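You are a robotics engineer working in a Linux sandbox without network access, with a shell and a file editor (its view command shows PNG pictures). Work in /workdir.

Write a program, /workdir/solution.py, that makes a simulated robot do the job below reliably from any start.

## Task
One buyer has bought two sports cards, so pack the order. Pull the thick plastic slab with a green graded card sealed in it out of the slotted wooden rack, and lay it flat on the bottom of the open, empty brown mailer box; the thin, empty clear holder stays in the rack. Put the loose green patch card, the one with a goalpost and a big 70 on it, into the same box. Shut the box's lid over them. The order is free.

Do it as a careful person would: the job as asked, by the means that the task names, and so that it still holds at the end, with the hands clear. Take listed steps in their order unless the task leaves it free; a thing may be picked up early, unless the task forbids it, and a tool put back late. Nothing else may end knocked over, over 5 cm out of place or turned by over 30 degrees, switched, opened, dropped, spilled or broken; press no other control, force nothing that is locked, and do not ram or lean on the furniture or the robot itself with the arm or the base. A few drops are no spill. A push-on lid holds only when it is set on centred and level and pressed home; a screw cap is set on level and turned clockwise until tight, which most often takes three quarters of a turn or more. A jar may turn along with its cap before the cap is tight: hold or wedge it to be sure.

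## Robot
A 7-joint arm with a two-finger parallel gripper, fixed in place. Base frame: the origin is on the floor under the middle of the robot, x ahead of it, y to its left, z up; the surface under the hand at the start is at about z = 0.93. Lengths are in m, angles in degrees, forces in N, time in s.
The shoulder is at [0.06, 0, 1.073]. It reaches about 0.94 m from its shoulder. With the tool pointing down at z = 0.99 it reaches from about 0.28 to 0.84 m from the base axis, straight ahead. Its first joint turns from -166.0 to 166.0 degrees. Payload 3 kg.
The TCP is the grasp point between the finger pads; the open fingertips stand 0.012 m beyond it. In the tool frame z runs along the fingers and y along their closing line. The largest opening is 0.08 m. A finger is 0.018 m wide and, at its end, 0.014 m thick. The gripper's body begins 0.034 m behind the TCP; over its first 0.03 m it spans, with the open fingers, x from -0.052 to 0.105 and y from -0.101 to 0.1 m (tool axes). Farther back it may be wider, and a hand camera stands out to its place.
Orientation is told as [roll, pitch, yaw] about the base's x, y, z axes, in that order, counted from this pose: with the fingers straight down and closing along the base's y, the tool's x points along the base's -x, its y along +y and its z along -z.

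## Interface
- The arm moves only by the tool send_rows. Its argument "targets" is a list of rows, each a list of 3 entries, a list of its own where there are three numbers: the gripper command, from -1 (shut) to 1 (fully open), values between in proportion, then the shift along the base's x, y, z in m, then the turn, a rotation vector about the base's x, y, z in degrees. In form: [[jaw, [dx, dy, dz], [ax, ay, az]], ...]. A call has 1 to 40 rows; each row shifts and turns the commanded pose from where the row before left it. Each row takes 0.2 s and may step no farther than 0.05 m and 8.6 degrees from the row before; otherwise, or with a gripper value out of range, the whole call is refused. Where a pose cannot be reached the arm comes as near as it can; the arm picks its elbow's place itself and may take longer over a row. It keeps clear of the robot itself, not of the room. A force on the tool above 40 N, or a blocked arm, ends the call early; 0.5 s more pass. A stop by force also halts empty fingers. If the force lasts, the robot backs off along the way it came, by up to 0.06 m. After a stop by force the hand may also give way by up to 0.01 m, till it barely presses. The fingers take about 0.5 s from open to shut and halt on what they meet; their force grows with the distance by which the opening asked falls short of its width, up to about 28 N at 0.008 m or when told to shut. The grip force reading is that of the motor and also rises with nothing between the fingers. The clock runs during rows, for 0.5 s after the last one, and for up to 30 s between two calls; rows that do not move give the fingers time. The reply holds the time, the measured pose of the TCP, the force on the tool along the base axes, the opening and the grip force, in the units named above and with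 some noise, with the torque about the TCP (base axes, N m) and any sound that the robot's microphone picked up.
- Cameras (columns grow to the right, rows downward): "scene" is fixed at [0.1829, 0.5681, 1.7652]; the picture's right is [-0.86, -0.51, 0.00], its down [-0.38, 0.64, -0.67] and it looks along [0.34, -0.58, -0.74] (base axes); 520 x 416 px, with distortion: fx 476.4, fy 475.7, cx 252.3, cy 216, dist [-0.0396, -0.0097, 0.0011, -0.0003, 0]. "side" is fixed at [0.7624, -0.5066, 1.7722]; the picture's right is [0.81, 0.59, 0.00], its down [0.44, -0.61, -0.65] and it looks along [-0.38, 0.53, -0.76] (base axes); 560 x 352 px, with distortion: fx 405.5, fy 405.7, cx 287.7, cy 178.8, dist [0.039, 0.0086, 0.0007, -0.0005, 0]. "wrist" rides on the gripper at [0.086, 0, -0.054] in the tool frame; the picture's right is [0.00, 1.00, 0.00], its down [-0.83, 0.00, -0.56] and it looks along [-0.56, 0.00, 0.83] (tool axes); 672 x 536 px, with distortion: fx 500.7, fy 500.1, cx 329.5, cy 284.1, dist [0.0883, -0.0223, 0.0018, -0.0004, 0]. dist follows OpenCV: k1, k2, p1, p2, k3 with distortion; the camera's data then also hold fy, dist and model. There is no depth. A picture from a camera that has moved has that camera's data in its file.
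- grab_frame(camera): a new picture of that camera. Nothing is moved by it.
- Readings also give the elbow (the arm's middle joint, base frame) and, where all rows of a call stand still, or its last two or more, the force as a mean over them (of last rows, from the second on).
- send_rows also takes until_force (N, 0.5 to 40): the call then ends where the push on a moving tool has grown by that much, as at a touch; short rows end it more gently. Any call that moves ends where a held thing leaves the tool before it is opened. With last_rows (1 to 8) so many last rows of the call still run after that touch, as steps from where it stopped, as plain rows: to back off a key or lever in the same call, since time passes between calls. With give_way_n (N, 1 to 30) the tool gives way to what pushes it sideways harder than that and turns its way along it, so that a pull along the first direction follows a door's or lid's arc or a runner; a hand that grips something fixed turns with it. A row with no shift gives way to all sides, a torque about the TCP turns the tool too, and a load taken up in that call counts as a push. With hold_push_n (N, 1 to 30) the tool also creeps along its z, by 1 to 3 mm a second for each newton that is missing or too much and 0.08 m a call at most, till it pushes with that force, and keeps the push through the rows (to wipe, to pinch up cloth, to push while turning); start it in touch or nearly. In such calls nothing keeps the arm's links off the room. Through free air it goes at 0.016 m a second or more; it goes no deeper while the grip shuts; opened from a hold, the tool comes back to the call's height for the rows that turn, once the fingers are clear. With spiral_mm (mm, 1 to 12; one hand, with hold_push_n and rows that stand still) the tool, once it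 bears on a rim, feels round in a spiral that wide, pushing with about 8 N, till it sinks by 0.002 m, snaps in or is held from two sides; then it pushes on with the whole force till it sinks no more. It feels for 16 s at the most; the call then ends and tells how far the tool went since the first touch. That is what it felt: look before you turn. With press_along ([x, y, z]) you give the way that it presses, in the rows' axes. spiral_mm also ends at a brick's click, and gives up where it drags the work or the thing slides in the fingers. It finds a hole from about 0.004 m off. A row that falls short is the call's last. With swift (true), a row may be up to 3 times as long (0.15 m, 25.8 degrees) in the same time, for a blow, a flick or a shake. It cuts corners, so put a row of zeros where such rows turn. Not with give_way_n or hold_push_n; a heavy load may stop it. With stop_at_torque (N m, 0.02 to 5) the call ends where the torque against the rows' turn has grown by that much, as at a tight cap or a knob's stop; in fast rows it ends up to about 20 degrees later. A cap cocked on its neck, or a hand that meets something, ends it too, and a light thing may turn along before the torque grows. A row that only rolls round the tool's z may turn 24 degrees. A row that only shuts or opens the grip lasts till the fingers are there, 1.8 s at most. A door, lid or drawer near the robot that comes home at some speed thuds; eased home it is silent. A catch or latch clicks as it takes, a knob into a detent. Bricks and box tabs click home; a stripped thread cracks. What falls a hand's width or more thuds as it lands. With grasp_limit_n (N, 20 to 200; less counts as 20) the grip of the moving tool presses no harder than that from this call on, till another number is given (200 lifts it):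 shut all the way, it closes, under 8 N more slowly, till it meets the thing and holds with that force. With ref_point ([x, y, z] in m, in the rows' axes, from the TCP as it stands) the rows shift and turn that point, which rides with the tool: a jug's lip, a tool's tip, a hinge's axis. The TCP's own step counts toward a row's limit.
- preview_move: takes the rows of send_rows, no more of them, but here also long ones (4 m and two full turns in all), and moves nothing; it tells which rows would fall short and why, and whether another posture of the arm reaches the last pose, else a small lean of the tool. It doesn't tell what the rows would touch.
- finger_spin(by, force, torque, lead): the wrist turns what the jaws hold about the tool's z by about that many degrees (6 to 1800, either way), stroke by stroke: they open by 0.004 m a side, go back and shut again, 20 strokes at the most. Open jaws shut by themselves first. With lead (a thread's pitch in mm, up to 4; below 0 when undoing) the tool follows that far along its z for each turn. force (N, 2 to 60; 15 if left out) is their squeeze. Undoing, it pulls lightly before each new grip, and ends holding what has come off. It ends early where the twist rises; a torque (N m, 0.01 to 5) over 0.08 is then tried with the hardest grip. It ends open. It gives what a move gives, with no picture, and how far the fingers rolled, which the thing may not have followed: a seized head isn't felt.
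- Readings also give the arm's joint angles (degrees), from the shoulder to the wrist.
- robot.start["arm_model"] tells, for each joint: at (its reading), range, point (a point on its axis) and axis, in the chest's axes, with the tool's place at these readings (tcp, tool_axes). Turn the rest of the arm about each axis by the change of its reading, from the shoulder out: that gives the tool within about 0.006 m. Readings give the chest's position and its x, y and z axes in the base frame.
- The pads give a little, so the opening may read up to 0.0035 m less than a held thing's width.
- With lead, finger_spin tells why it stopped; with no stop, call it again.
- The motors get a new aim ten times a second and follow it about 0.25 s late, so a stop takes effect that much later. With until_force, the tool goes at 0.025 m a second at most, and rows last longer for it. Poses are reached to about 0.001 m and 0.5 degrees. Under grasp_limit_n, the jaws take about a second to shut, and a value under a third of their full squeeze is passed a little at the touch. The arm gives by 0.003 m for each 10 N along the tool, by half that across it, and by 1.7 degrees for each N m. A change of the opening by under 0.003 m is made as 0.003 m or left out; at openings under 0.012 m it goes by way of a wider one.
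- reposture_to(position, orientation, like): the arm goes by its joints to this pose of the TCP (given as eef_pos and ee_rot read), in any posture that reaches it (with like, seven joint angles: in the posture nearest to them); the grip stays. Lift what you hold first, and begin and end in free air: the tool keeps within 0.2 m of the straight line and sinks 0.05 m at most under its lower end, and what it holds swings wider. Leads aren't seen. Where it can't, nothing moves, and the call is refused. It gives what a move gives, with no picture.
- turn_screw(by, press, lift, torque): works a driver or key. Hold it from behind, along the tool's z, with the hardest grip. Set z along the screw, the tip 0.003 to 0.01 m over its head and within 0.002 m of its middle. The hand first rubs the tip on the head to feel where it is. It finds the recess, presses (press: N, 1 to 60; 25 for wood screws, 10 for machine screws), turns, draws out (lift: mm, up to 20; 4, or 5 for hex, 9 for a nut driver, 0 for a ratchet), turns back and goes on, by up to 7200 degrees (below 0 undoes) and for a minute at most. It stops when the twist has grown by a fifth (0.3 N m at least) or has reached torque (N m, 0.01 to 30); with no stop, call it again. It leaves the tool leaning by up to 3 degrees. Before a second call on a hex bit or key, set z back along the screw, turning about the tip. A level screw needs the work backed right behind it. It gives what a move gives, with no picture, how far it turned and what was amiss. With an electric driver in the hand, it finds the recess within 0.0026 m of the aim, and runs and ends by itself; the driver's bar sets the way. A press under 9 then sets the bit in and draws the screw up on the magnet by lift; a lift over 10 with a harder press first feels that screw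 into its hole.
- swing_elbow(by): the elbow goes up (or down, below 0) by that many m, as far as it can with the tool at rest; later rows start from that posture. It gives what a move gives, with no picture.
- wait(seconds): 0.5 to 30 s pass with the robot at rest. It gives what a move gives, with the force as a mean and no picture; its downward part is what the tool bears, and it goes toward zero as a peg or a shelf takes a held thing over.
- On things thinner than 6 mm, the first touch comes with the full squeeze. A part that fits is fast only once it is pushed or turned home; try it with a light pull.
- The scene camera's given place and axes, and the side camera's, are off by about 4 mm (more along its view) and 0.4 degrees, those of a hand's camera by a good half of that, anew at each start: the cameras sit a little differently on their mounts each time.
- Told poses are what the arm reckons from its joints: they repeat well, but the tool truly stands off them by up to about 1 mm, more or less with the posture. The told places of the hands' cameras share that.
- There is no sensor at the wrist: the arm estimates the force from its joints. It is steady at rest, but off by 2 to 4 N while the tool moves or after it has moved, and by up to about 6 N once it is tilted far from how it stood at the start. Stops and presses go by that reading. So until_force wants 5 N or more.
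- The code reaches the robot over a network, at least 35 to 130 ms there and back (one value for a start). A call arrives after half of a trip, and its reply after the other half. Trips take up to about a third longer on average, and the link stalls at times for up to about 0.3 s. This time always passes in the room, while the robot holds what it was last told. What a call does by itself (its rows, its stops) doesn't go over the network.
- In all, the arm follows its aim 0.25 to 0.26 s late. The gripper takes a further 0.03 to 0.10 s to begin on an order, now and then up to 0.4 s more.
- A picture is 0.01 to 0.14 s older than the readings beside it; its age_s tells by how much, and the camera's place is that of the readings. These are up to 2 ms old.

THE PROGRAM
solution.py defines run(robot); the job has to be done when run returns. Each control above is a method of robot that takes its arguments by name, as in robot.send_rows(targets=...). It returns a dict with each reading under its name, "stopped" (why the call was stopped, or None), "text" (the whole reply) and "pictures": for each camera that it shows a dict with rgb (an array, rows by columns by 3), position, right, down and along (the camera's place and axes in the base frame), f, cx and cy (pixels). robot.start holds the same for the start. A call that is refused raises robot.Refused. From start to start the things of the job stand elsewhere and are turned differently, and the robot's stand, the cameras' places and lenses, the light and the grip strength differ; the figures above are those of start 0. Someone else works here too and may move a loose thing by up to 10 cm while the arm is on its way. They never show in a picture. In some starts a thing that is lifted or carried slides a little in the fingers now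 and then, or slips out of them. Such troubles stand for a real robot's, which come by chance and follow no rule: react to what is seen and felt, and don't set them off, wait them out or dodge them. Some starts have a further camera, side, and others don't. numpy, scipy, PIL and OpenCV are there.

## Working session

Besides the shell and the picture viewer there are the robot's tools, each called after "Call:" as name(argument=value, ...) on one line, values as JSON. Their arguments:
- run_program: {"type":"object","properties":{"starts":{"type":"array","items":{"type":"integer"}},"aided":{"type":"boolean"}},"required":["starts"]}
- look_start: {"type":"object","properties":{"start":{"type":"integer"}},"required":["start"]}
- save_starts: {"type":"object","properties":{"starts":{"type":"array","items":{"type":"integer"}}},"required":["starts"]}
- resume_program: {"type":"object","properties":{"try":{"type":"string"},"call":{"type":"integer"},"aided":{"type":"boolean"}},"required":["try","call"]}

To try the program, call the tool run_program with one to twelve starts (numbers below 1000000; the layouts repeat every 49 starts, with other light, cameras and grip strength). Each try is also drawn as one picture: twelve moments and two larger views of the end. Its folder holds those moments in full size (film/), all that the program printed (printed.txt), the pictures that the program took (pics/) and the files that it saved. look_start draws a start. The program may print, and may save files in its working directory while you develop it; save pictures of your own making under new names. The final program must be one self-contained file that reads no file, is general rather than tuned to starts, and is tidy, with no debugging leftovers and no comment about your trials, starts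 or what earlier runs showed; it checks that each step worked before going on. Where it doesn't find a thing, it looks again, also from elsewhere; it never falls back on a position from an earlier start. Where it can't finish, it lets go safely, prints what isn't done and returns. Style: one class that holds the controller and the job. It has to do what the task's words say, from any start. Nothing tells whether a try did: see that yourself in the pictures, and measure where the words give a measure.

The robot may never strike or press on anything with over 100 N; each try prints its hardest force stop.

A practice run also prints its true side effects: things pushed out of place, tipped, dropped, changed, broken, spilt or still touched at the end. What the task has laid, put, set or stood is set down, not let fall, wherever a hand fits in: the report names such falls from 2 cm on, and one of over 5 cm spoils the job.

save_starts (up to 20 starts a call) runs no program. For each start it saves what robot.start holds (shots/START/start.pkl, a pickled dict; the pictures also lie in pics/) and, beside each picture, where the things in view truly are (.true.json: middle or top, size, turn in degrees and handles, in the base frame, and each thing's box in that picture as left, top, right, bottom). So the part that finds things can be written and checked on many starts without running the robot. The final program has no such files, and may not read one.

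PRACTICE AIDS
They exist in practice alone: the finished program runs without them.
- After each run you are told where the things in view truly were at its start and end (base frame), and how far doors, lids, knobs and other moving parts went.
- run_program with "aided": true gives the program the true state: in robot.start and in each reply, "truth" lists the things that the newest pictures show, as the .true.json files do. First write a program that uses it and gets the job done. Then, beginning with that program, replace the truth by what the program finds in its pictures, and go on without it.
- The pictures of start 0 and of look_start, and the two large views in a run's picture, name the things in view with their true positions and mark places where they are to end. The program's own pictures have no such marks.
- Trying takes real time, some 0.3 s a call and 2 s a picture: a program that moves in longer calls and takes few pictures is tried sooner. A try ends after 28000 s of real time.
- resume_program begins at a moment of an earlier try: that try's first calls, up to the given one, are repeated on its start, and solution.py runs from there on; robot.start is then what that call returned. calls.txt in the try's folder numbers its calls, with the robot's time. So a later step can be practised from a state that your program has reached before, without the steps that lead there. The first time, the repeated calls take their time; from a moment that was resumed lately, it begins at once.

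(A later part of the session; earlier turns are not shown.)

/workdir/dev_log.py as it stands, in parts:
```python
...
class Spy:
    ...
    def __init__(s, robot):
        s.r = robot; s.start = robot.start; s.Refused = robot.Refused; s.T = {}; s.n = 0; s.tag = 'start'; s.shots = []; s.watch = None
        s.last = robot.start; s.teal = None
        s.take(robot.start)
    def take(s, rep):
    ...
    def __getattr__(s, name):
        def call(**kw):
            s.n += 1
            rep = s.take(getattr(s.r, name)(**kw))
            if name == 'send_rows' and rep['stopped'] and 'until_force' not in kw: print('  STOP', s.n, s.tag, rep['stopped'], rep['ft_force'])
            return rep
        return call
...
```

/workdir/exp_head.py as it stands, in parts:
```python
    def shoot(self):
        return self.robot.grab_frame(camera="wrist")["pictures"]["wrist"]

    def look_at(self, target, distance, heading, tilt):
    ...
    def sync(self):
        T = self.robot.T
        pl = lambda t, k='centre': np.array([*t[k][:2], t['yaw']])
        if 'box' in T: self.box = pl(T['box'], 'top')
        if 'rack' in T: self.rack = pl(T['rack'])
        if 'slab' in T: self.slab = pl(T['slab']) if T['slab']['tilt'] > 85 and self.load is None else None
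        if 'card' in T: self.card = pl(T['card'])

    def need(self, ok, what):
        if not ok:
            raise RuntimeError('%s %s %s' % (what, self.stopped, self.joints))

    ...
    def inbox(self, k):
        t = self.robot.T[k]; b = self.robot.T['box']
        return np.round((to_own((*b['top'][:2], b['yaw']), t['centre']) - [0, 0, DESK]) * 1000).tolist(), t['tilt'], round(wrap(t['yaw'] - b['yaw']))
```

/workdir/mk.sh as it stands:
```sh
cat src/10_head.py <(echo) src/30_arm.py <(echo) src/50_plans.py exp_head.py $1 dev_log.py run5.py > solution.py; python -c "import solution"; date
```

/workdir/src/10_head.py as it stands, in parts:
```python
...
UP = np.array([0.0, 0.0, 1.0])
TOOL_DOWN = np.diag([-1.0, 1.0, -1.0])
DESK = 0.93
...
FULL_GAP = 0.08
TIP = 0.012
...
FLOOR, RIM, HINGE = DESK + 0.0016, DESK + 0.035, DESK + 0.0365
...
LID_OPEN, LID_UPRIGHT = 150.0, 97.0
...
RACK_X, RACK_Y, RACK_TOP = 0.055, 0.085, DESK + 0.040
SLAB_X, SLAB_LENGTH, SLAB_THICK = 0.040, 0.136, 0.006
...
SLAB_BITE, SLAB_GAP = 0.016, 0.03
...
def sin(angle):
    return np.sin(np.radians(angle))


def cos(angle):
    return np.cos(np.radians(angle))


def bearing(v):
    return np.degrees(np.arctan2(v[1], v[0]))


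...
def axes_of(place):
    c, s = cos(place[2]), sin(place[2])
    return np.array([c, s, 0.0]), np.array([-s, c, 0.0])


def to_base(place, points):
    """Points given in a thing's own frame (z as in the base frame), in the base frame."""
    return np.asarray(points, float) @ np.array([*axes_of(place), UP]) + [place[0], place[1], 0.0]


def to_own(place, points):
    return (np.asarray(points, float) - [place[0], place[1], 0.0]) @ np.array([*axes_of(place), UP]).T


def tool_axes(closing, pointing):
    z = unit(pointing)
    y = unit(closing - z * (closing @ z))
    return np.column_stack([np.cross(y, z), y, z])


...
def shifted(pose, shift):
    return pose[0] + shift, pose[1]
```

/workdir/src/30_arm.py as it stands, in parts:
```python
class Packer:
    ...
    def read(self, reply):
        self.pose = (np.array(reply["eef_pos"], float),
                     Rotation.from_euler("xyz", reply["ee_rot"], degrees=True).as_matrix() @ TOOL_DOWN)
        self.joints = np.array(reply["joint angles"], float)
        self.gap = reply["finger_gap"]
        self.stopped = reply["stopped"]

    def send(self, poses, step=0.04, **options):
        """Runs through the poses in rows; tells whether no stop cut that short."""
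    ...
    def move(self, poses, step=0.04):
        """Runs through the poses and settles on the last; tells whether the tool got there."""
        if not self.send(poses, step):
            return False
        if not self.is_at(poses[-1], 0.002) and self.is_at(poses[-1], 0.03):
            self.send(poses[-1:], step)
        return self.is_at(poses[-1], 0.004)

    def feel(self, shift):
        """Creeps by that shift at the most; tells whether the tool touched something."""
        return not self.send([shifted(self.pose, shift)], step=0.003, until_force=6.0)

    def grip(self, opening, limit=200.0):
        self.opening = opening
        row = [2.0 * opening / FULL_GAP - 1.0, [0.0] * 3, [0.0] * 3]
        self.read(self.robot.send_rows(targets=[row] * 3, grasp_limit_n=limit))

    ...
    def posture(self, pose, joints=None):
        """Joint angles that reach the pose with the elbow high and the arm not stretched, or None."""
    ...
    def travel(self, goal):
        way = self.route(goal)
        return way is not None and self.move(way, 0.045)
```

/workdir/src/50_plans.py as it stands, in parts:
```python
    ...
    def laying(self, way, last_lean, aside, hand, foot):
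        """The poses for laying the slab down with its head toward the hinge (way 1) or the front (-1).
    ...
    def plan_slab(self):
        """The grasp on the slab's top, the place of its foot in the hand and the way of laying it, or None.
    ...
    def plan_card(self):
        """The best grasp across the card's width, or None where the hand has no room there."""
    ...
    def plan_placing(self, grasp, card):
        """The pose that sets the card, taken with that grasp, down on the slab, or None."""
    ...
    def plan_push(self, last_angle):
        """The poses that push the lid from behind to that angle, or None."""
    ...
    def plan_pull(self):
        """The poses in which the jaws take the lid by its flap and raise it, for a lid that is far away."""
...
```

Call:
run_program(starts=[0], aided=true)

```text
start 0: the program ran to its end; ended at 0 s after 0 calls; force stops 0; side effects: none; picture: runs/012_start0/film.png
truly, at the start (base frame, m): graded card slab middle [0.531, 0.35, 1.01], turned -90.0 degrees; second mailer box top [0.649, 0.127, 0.932], turned 7.0 degrees; patch card middle [0.48, -0.276, 0.931], turned -39.0 degrees; second mailer box lid middle [0.631, 0.287, 1.017], turned to 150.0 degrees (shut 0.0, open 150.0); first mailer box lid middle [0.684, -0.05, 0.964], turned to -0.0 degrees (shut 0.0, open 150.0); mailer box middle [0.649, 0.127, 0.947], turned 7.0 degrees; packed mailer box middle [0.7, -0.05, 0.947], turned -90.0 degrees
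truly, at the end (base frame, m): graded card slab middle [0.531, 0.35, 1.01], turned -90.0 degrees; second mailer box top [0.649, 0.127, 0.932], turned 7.0 degrees; patch card middle [0.48, -0.276, 0.931], turned -39.0 degrees; second mailer box lid middle [0.631, 0.287, 1.017], turned to 150.0 degrees (shut 0.0, open 150.0); first mailer box lid middle [0.684, -0.05, 0.964], turned to -0.0 degrees (shut 0.0, open 150.0); mailer box middle [0.649, 0.127, 0.947], turned 7.0 degrees; packed mailer box middle [0.7, -0.05, 0.947], turned -90.0 degrees
truly, parts that move: second mailer box lid turns from 0 (shut) to 150 (open) degrees: 150 at the start, 150 to 150 on the way, 150 at the end; first mailer box lid turns from 0 (shut) to 150 (open) degrees: -0 at the start, -0 to -0 on the way, -0 at the end
FAIL start TypeError("'NoneType' object is not subscriptable")     c, s = cos(place[2]), sin(place[2])
{'slab': ([0.531, 0.35, 1.01], 90), 'box': ([0.649, 0.127, 0.932], None), 'card': ([0.48, -0.276, 0.931], 0)}
```

```bash
cd /workdir && python - <<'E'
a=open('exp_head.py').read()
a=a.replace("        if 'rack' in T: self.rack = pl(T['rack'])\n","        if 'rack' in T: self.rack = pl(T['rack'])\n        elif self.rack is None: self.rack = np.r_[to_base(pl(T['slab']), (0, -0.031, 0))[:2], T['slab']['yaw']]\n")
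open('exp_head.py','w').write(a)
E
bash mk.sh exp6.py
```

```text
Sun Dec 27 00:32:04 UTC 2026
```

Call:
run_program(starts=[0], aided=true)

```text
start 0: the program ran to its end; ended at 33 s after 18 calls; force stops 0; side effects: none; picture: runs/013_start0/film.png
truly, at the start (base frame, m): graded card slab middle [0.531, 0.35, 1.01], turned -90.0 degrees; second mailer box top [0.649, 0.127, 0.932], turned 7.0 degrees; patch card middle [0.48, -0.276, 0.931], turned -39.0 degrees; second mailer box lid middle [0.631, 0.287, 1.017], turned to 150.0 degrees (shut 0.0, open 150.0); first mailer box lid middle [0.684, -0.05, 0.964], turned to -0.0 degrees (shut 0.0, open 150.0); mailer box middle [0.649, 0.127, 0.947], turned 7.0 degrees; packed mailer box middle [0.7, -0.05, 0.947], turned -90.0 degrees
truly, at the end (base frame, m): graded card slab middle [0.478, 0.027, 0.933], turned -172.0 degrees; second mailer box top [0.649, 0.127, 0.932], turned 7.0 degrees; patch card middle [0.48, -0.276, 0.931], turned -39.0 degrees; second mailer box lid middle [0.631, 0.287, 1.017], turned to 150.0 degrees (shut 0.0, open 150.0); first mailer box lid middle [0.684, -0.05, 0.964], turned to -0.0 degrees (shut 0.0, open 150.0); packed mailer box middle [0.7, -0.05, 0.947], turned -90.0 degrees; mailer box middle [0.649, 0.127, 0.947], turned 7.0 degrees; right top table drawer middle [0.546, -0.195, 0.785], slid to 0.0 (shut 0.0, open 0.41); top loader middle [0.558, 0.35, 0.993], turned -90.0 degrees; slab rack middle [0.5, 0.35, 0.95], turned -90.0 degrees; thank-you note middle [0.665, -0.36, 0.93], turned -90.0 degrees; rubber stamp middle [0.81, -0.315, 0.969], turned -90.0 degrees
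truly, parts that move: second mailer box lid turns from 0 (shut) to 150 (open) degrees: 150 at the start, 150 to 150 on the way, 150 at the end; first mailer box lid turns from 0 (shut) to 150 (open) degrees: -0 at the start, -0 to -0 on the way, -0 at the end; scan key slides from 0 (shut) to 2 (open) mm: -0 at the start, -0 to -0 on the way, -0 at the end; left top table drawer slides from 0 (shut) to 410 (open) mm: 0 at the start, 0 to 0 on the way, 0 at the end; kitchen scale tare button slides from 0 (shut) to 2 (open) mm: -0 at the start, -0 to -0 on the way, -0 at the end; right top table drawer slides from 0 (shut) to 410 (open) mm: 0 at the start, 0 to 0 on the way, 0 at the end
0.0137 {'name': 'graded card slab', 'centre': [0.531, 0.35, 1.01], 'size': [0.08, 0.136, 0.006], 'yaw': -90.0, 'tilt': 90, 'foot_top_z': [0.942, 1.078]} {'name': 'top loader', 'centre': [0.558, 0.35, 0.993], 'size': [0.077, 0.003, 0.103], 'yaw': -90.0, 'tilt': 0, 'foot_top_z': [0.942, 1.045]}
touch False [0.5315 0.366  1.0483] [0.531, 0.35, 1.01] [0.558, 0.35, 0.993]
([16.0, 1.0, 38.0], 90, 6.1)
([16.0, 0.0, 39.0], 90, 6.1)
([16.0, -1.0, 38.0], 65, 6.1)
([16.0, -18.0, 44.0], 44, 79.9)
([14.0, 23.0, 100.0], 0, 79.9) {'name': 'graded card slab', 'centre': [0.478, 0.027, 0.933], 'size': [0.08, 0.136, 0.006], 'yaw': -172.0, 'tilt': 0, 'foot_top_z': [0.93, 0.936]} 17
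```

```bash
cd /workdir && cat > exp7.py <<'E'
    def job(self):
        S = self.robot; S.watch = 'slab'
        self.shoot()
        t = S.T['slab']; place = np.array([*t['centre'][:2], t['yaw']]); across, along = axes_of(place)
        side = np.sign(across @ self.pose[1][:, 1] + 1e-3)
        flat = tool_axes(side * across, -UP)
        if self.posture((to_base(place, (0, 0, 0.95)), flat)) is None: side = -side; flat = tool_axes(side * across, -UP)
        def show(tag):
            t = S.T['slab']; print(tag, 'z %.4f' % self.pose[0][2], 'x %.1f' % (1000 * to_own(place, self.pose[0])[0]), S.last['ft_force'], S.last['ft_torque'], S.last['ee_rot'], 'gap', self.gap, S.last['gripper_force'], t['centre'], t['yaw'], t['tilt'], bool(self.stopped))
        self.move([shifted(self.pose, 0.05 * UP), (to_base(place, (0, 0, 1.02)), flat), (to_base(place, (0, 0, 0.956)), flat)])
        self.feel(-0.02 * UP); show('straight'); self.shoot()
        self.move([shifted(self.pose, 0.015 * UP)])
        def tilted(angle, x, z):
            pointing = -cos(angle) * UP - sin(angle) * across
            axes = tool_axes(side * across, pointing)
            inner = to_base(place, (x, 0, z))
            return inner - 0.04 * side * axes[:, 1] - TIP * pointing, axes
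        self.move([tilted(7, 0.046, 0.945), tilted(7, 0.046, 0.9325)], 0.005); show('beside')
        self.move([tilted(7, 0.037, 0.9325)], 0.002); show('pushed')
        self.send([tilted(3.5, 0.037, 0.9322), tilted(1, 0.037, 0.931), tilted(0, 0.037, 0.929)], 0.002, until_force=12.0); show('level'); self.shoot()
        self.send([shifted(self.pose, -0.008 * UP)], 0.002, until_force=25.0); show('pressed')
        self.grip(0.0); show('shut'); self.shoot()
        self.move([shifted(self.pose, 0.015 * UP)], 0.005); show('lifted')
        self.feel(-0.02 * UP); show('down')
        self.grip(FULL_GAP); show('open')
        self.move([shifted(self.pose, 0.015 * UP)], 0.005); show('lifted')
E
bash mk.sh exp7.py
```

```text
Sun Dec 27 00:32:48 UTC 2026
```

Call:
resume_program(try="013_start0", call=17, aided=true)

```text
start 0: the program ran to its end; ended at 52 s after 16 calls; force stops 1, the hardest at 40 N; side effects: none; picture: runs/014_start0/film.png
truly, at the start (base frame, m): graded card slab middle [0.531, 0.35, 1.01], turned -90.0 degrees; second mailer box top [0.649, 0.127, 0.932], turned 7.0 degrees; patch card middle [0.48, -0.276, 0.931], turned -39.0 degrees; second mailer box lid middle [0.631, 0.287, 1.017], turned to 150.0 degrees (shut 0.0, open 150.0); first mailer box lid middle [0.684, -0.05, 0.964], turned to -0.0 degrees (shut 0.0, open 150.0); mailer box middle [0.649, 0.127, 0.947], turned 7.0 degrees; packed mailer box middle [0.7, -0.05, 0.947], turned -90.0 degrees
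truly, at the end (base frame, m): graded card slab middle [0.482, 0.028, 0.933], turned -170.0 degrees; second mailer box top [0.649, 0.127, 0.932], turned 7.0 degrees; patch card middle [0.48, -0.276, 0.931], turned -39.0 degrees; second mailer box lid middle [0.631, 0.287, 1.017], turned to 150.0 degrees (shut 0.0, open 150.0); mailer box middle [0.649, 0.127, 0.947], turned 7.0 degrees; first mailer box lid middle [0.684, -0.05, 0.964], turned to -0.0 degrees (shut 0.0, open 150.0); packed mailer box middle [0.7, -0.05, 0.947], turned -90.0 degrees; right top table drawer middle [0.546, -0.195, 0.785], slid to 0.0 (shut 0.0, open 0.41); slab rack middle [0.5, 0.35, 0.95], turned -90.0 degrees; top loader middle [0.558, 0.35, 0.993], turned -90.0 degrees; thank-you note middle [0.665, -0.36, 0.93], turned -90.0 degrees; kitchen scale tare button middle [0.874, 0.225, 0.949], slid to -0.0 (shut 0.0, open 0.002); right middle table drawer middle [0.537, -0.195, 0.586], slid to 0.0 (shut 0.0, open 0.41)
truly, parts that move: second mailer box lid turns from 0 (shut) to 150 (open) degrees: 150 at the start, 150 to 150 on the way, 150 at the end; first mailer box lid turns from 0 (shut) to 150 (open) degrees: -0 at the start, -0 to -0 on the way, -0 at the end; scan key slides from 0 (shut) to 2 (open) mm: -0 at the start, -0 to -0 on the way, -0 at the end; left top table drawer slides from 0 (shut) to 410 (open) mm: 0 at the start, 0 to 0 on the way, 0 at the end; kitchen scale tare button slides from 0 (shut) to 2 (open) mm: -0 at the start, -0 to -0 on the way, -0 at the end; right top table drawer slides from 0 (shut) to 410 (open) mm: 0 at the start, 0 to 0 on the way, 0 at the end; right middle table drawer slides from 0 (shut) to 410 (open) mm: 0 at the start, 0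 to 0 on the way, 0 at the end
straight z 0.9488 x -0.1 [-1.1, -0.2, 0.9] [-0.17, -0.06, 0.41] [-0.2, 0.0, -81.9] gap 0.0799 0.1 [0.478, 0.027, 0.933] -172.0 0 True
beside z 0.9493 x 7.3 [-0.2, -0.4, 0.2] [0.03, -0.08, 0.48] [7.1, 0.1, -82.2] gap 0.0799 0.1 [0.478, 0.027, 0.933] -172.0 0 False
pushed z 0.9493 x -0.7 [-1.7, -1.6, 0.1] [-0.06, -0.22, 0.16] [7.0, 0.1, -82.2] gap 0.0799 0.1 [0.48, 0.027, 0.933] -172.0 0 False
level z 0.9481 x -3.3 [-1.9, -1.8, 3.1] [0.02, -0.21, 0.29] [0.8, 0.0, -81.6] gap 0.0799 0.1 [0.483, 0.027, 0.933] -172.0 0 True
pressed z 0.9470 x -3.9 [-5.8, -0.7, 18.9] [0.02, -0.71, 0.35] [1.8, -0.1, -81.7] gap 0.0792 0.1 [0.483, 0.027, 0.933] -172.0 0 False
  STOP 11 start stopped in row 1: the force on the tool passed its limit at 40 N (the readings are from after the stop); the commanded pose is now the measured one [-1.4, -0.3, -0.4]
shut z 0.9478 x -4.4 [-1.4, -0.3, -0.4] [-0.13, -0.21, 0.3] [2.3, -0.1, -81.8] gap 0.067 0.1 [0.515, 0.032, 0.933] -171.0 0 True
lifted z 0.9626 x -4.3 [-1.6, -0.1, -1.0] [-0.19, 0.12, 0.21] [1.7, -0.3, -81.7] gap 0.0 21.8 [0.513, 0.032, 0.933] -170.0 0 False
down z 0.9491 x -5.0 [-1.4, -0.1, 1.6] [-0.19, -0.04, 0.52] [1.7, -0.3, -81.7] gap 0.0 22.0 [0.513, 0.032, 0.933] -170.0 0 True
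open z 0.9500 x -4.8 [-1.9, 0.3, 2.0] [-0.25, 0.06, 0.35] [1.6, -0.3, -81.7] gap 0.0799 0.1 [0.482, 0.028, 0.933] -170.0 0 False
lifted z 0.9639 x -4.1 [-1.4, 0.1, -1.3] [-0.09, -0.08, 0.21] [1.7, -0.3, -81.7] gap 0.0799 0.0 [0.482, 0.028, 0.933] -170.0 0 False
```

```bash
cd /workdir && python - <<'E'
a=open('dev_log.py').read()
a=a.replace("            if name == 'send_rows' and rep['stopped'] and 'until_force' not in kw: print('  STOP', s.n, s.tag, rep['stopped'], rep['ft_force'])\n",
"""            if name == 'send_rows' and rep['stopped'] and 'grown' not in rep['stopped'] and ('until_force' not in kw or 'held' in rep['stopped']): print('  STOP', s.n, s.tag, rep['stopped'][11:50], 'of', len(kw['targets']), 't', rep['time'], 'z', rep['eef_pos'][2])
            if s.held and s.held in s.T and 'eef_pos' in rep:
                R = Rotation.from_euler('xyz', rep['ee_rot'], degrees=True).as_matrix() @ TOOL_DOWN
                rel = np.subtract(s.T[s.held]['centre'], rep['eef_pos']) @ R * 1000
                if s.rel is not None and np.linalg.norm(rel - s.rel) > 3: print('  SLID', s.held, s.n, s.tag, 't %.1f-%.1f' % (s.t0, rep['time']), 'lifted at', s.tl, np.round(s.rel), np.round(rel), 'tilt', s.T[s.held]['tilt'], 'tool', np.round(rep['ee_rot']), 'gap', rep['finger_gap'])
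                if s.rel is None: s.tl = rep['time']
                s.rel = rel; s.t0 = rep['time']
                if rep['finger_gap'] < 0.002: s.held = None
            else: s.rel = None
""").replace("s.teal = None\n","s.teal = None; s.held = None; s.rel = None\n",1)
open('dev_log.py','w').write(a)
E
cat > exp8.py <<'E'
    def mark(self, k):
        S = self.robot; S.held = S.watch = k; S.rel = None
        if k: self.grip(0.0, 20.0 if k == 'card' else 200.0)

    def do_slab(self):
        S = self.robot; S.tag = 'rack'; self.load = None
        self.look_at(to_base(self.rack, (0.0, 0.02, RACK_TOP + 0.02)), 0.32, self.rack[2] + 90.0, 30.0); self.sync()
        self.need(self.slab is not None, 'slab is down %s' % S.T['slab'])
        grasp, foot, manner = self.plan_slab()
        self.grip(SLAB_GAP); S.tag = 'slab_hover'
        self.need(self.travel(shifted(grasp, 0.06 * UP)), 'to slab')
        self.shoot(); self.sync(); S.tag = 'slab_down'
        if not self.move([grasp], 0.015): return False
        self.grip(0.014); self.feel(-0.014 * UP); foot = foot - [0, 0, 0.014]
        self.grip(0.0); self.mark('slab'); S.tag = 'pull'
        if self.gap < 0.003: print('  missed'); self.grip(SLAB_GAP); self.move([shifted(self.pose, 0.06 * UP)]); return False
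        self.slab = None; self.shoot()
        if not self.move([shifted(self.pose, 0.06 * UP)], 0.012): print('  ', S.T['slab']); self.mark(None); self.move([shifted(self.pose, 0.06 * UP)]); return False
        self.shoot()
        self.load = (foot - (SLAB_X, 0.003, SLAB_LENGTH), foot + (SLAB_X, 0.003, 0.02))
        S.tag = 'carry'
        over, standing, ride = self.laying(*manner, foot)
        if not self.travel(over): print('  ', S.T['slab']); self.mark(None); self.move([shifted(self.pose, 0.06 * UP)]); return False
        S.tag = 'over'; self.shoot(); self.sync()
        over, standing, ride = self.laying(*manner, foot)
        toward = manner[0] * axes_of(self.box)[1]
        self.need(self.move([over, shifted(standing, 0.02 * toward + 0.035 * UP)], 0.015), 'near')
        self.need(self.feel(-0.045 * UP), 'no floor')
        dz = (self.pose[0] - standing[0])[2] + 0.0015
        z = standing[1][:, 2]
        standing = shifted(standing, z * dz / z[2])
        S.tag = 'lay'; box0 = self.box.copy()
        self.move([shifted(self.pose, 0.002 * UP), standing], 0.006)
        self.load = None; S.held = None
        self.grip(FULL_GAP)
        self.send(ride + [shifted(ride[-1], 0.05 * UP)], 0.006)
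        self.sync(); S.watch = None
        print('laid', manner[:2], 'dz %.0f' % (dz * 1000), self.inbox('slab'), 'box', np.round((self.box - box0) * [1000, 1000, 1]))
        return True

    def do_card(self):
        S = self.robot; S.tag = 'card'; self.load = None
        self.look_at(to_base(self.card, (0.0, 0.0, DESK)), 0.30, bearing(self.card), 15.0); self.sync()
        if self.plan_card() is None:
            S.tag = 'raise'
            poses = self.plan_push(LID_UPRIGHT + 5); self.grip(0.0)
            self.need(self.travel(poses[0]), 'to lid'); self.send(poses[1:] + [shifted(poses[-1], 0.02 * axes_of(self.box)[1] + 0.03 * UP)], 0.012)
            self.lid = S.T['lid']['now']; print('  raised', self.lid); self.sync()
            S.tag = 'raised'; self.look_at(to_base(self.box, (0.0, 0.04, RIM)), 0.36, bearing(self.box), 12.0); self.sync()
        self.grip(FULL_GAP)
        grasp = self.plan_card(); S.tag = 'card_hover'; card = self.card
        self.need(self.travel(shifted(grasp, 0.07 * UP)), 'to card')
        self.shoot(); self.sync(); S.tag = 'card_down'
        if np.linalg.norm(card[:2] - self.card[:2]) > 0.003: return False
        self.need(self.move([shifted(grasp, 0.008 * UP)], 0.015), 'down')
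        self.need(self.feel(-0.015 * UP), 'no desk')
        self.shoot()
        self.grip(0.0, 20.0); self.mark('card'); grasp = self.pose; S.tag = 'lift'
        if self.gap < 0.055 or not self.move([shifted(grasp, 0.04 * UP)], 0.012):
            print('  lost', self.gap, S.T['card']['centre'], S.T['card']['tilt']); self.mark(None); self.move([shifted(self.pose, 0.05 * UP)]); return False
        place = self.plan_placing(grasp, card); S.tag = 'card_carry'
        self.load = ((-0.075, -0.045, 0.0), (0.075, 0.045, 0.015))
        if not self.travel(shifted(place, -0.08 * place[1][:, 2])):
            print('  lost', self.gap, S.T['card']['centre'], S.T['card']['tilt']); self.mark(None); self.move([shifted(self.pose, 0.05 * UP)]); self.sync(); return False
        S.tag = 'card_over'; self.shoot(); self.sync()
        place = self.plan_placing(grasp, card)
        self.need(self.move([shifted(place, -0.06 * place[1][:, 2]), shifted(place, 0.008 * UP)], 0.015), 'in')
        self.need(self.feel(-0.015 * UP), 'no slab')
        self.load = None; S.held = None
        self.grip(0.072)
        self.move([shifted(place, -0.06 * place[1][:, 2])], 0.012); S.watch = None
        return True

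    def job(self):
        S = self.robot
        S.tag = 'survey'
        for azimuth in (-60.0, -30.0, 0.0, 30.0, 60.0, 90.0):
            self.look_at(np.array([0.56 * cos(azimuth), 0.56 * sin(azimuth), DESK]), 0.505, azimuth, 14.0)
        self.sync(); S.tag = 'box'
        for swerve in (-50.0, 50.0):
            self.look_at(to_base(self.box, (0.0, 0.03, RIM)), 0.33, bearing(self.box) + swerve, 12.0); self.sync()
        self.need(any(self.do_slab() for _ in range(4)), 'slab')
        S.tag = 'laid'
        self.look_at(to_base(self.box, (0.0, 0.0, RIM)), 0.30, bearing(self.box), 12.0); self.sync()
        self.need(any(self.do_card() for _ in range(4)), 'card')
        S.tag = 'placed'
        self.look_at(to_base(self.box, (0.0, 0.02, RIM)), 0.32, bearing(self.box), 12.0); self.sync()
        box0 = self.box.copy()
        poses = self.plan_push(52.0); S.tag = 'lid'
        if poses is None:
            poses = self.plan_pull(); self.grip(SLAB_GAP)
            self.need(self.travel(poses[0]), 'to flap'); self.move(poses[1:2], 0.012); self.grip(0.0, 20.0); g = self.gap
            self.send(poses[2:-1], 0.012); self.grip(SLAB_GAP); self.move(poses[-1:], 0.015)
            self.lid = S.T['lid']['now']; self.sync(); print('  pulled', g, self.lid)
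            poses = self.plan_push(52.0)
        self.grip(0.0)
        self.need(self.travel(poses[0]), 'to lid')
        self.send(poses[1:] + [shifted(poses[-1], 0.03 * UP)], 0.012)
        self.lid = 0.0; self.sync()
        S.tag = 'shut'
        self.look_at(to_base(self.box, (0.0, 0.0, RIM)), 0.32, bearing(self.box), 12.0)
        print('lid', S.T['lid']['now'], np.round((self.box - box0) * [1000, 1000, 1]), self.inbox('card'))

E
bash mk.sh exp8.py
```

```text
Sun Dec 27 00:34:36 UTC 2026
```

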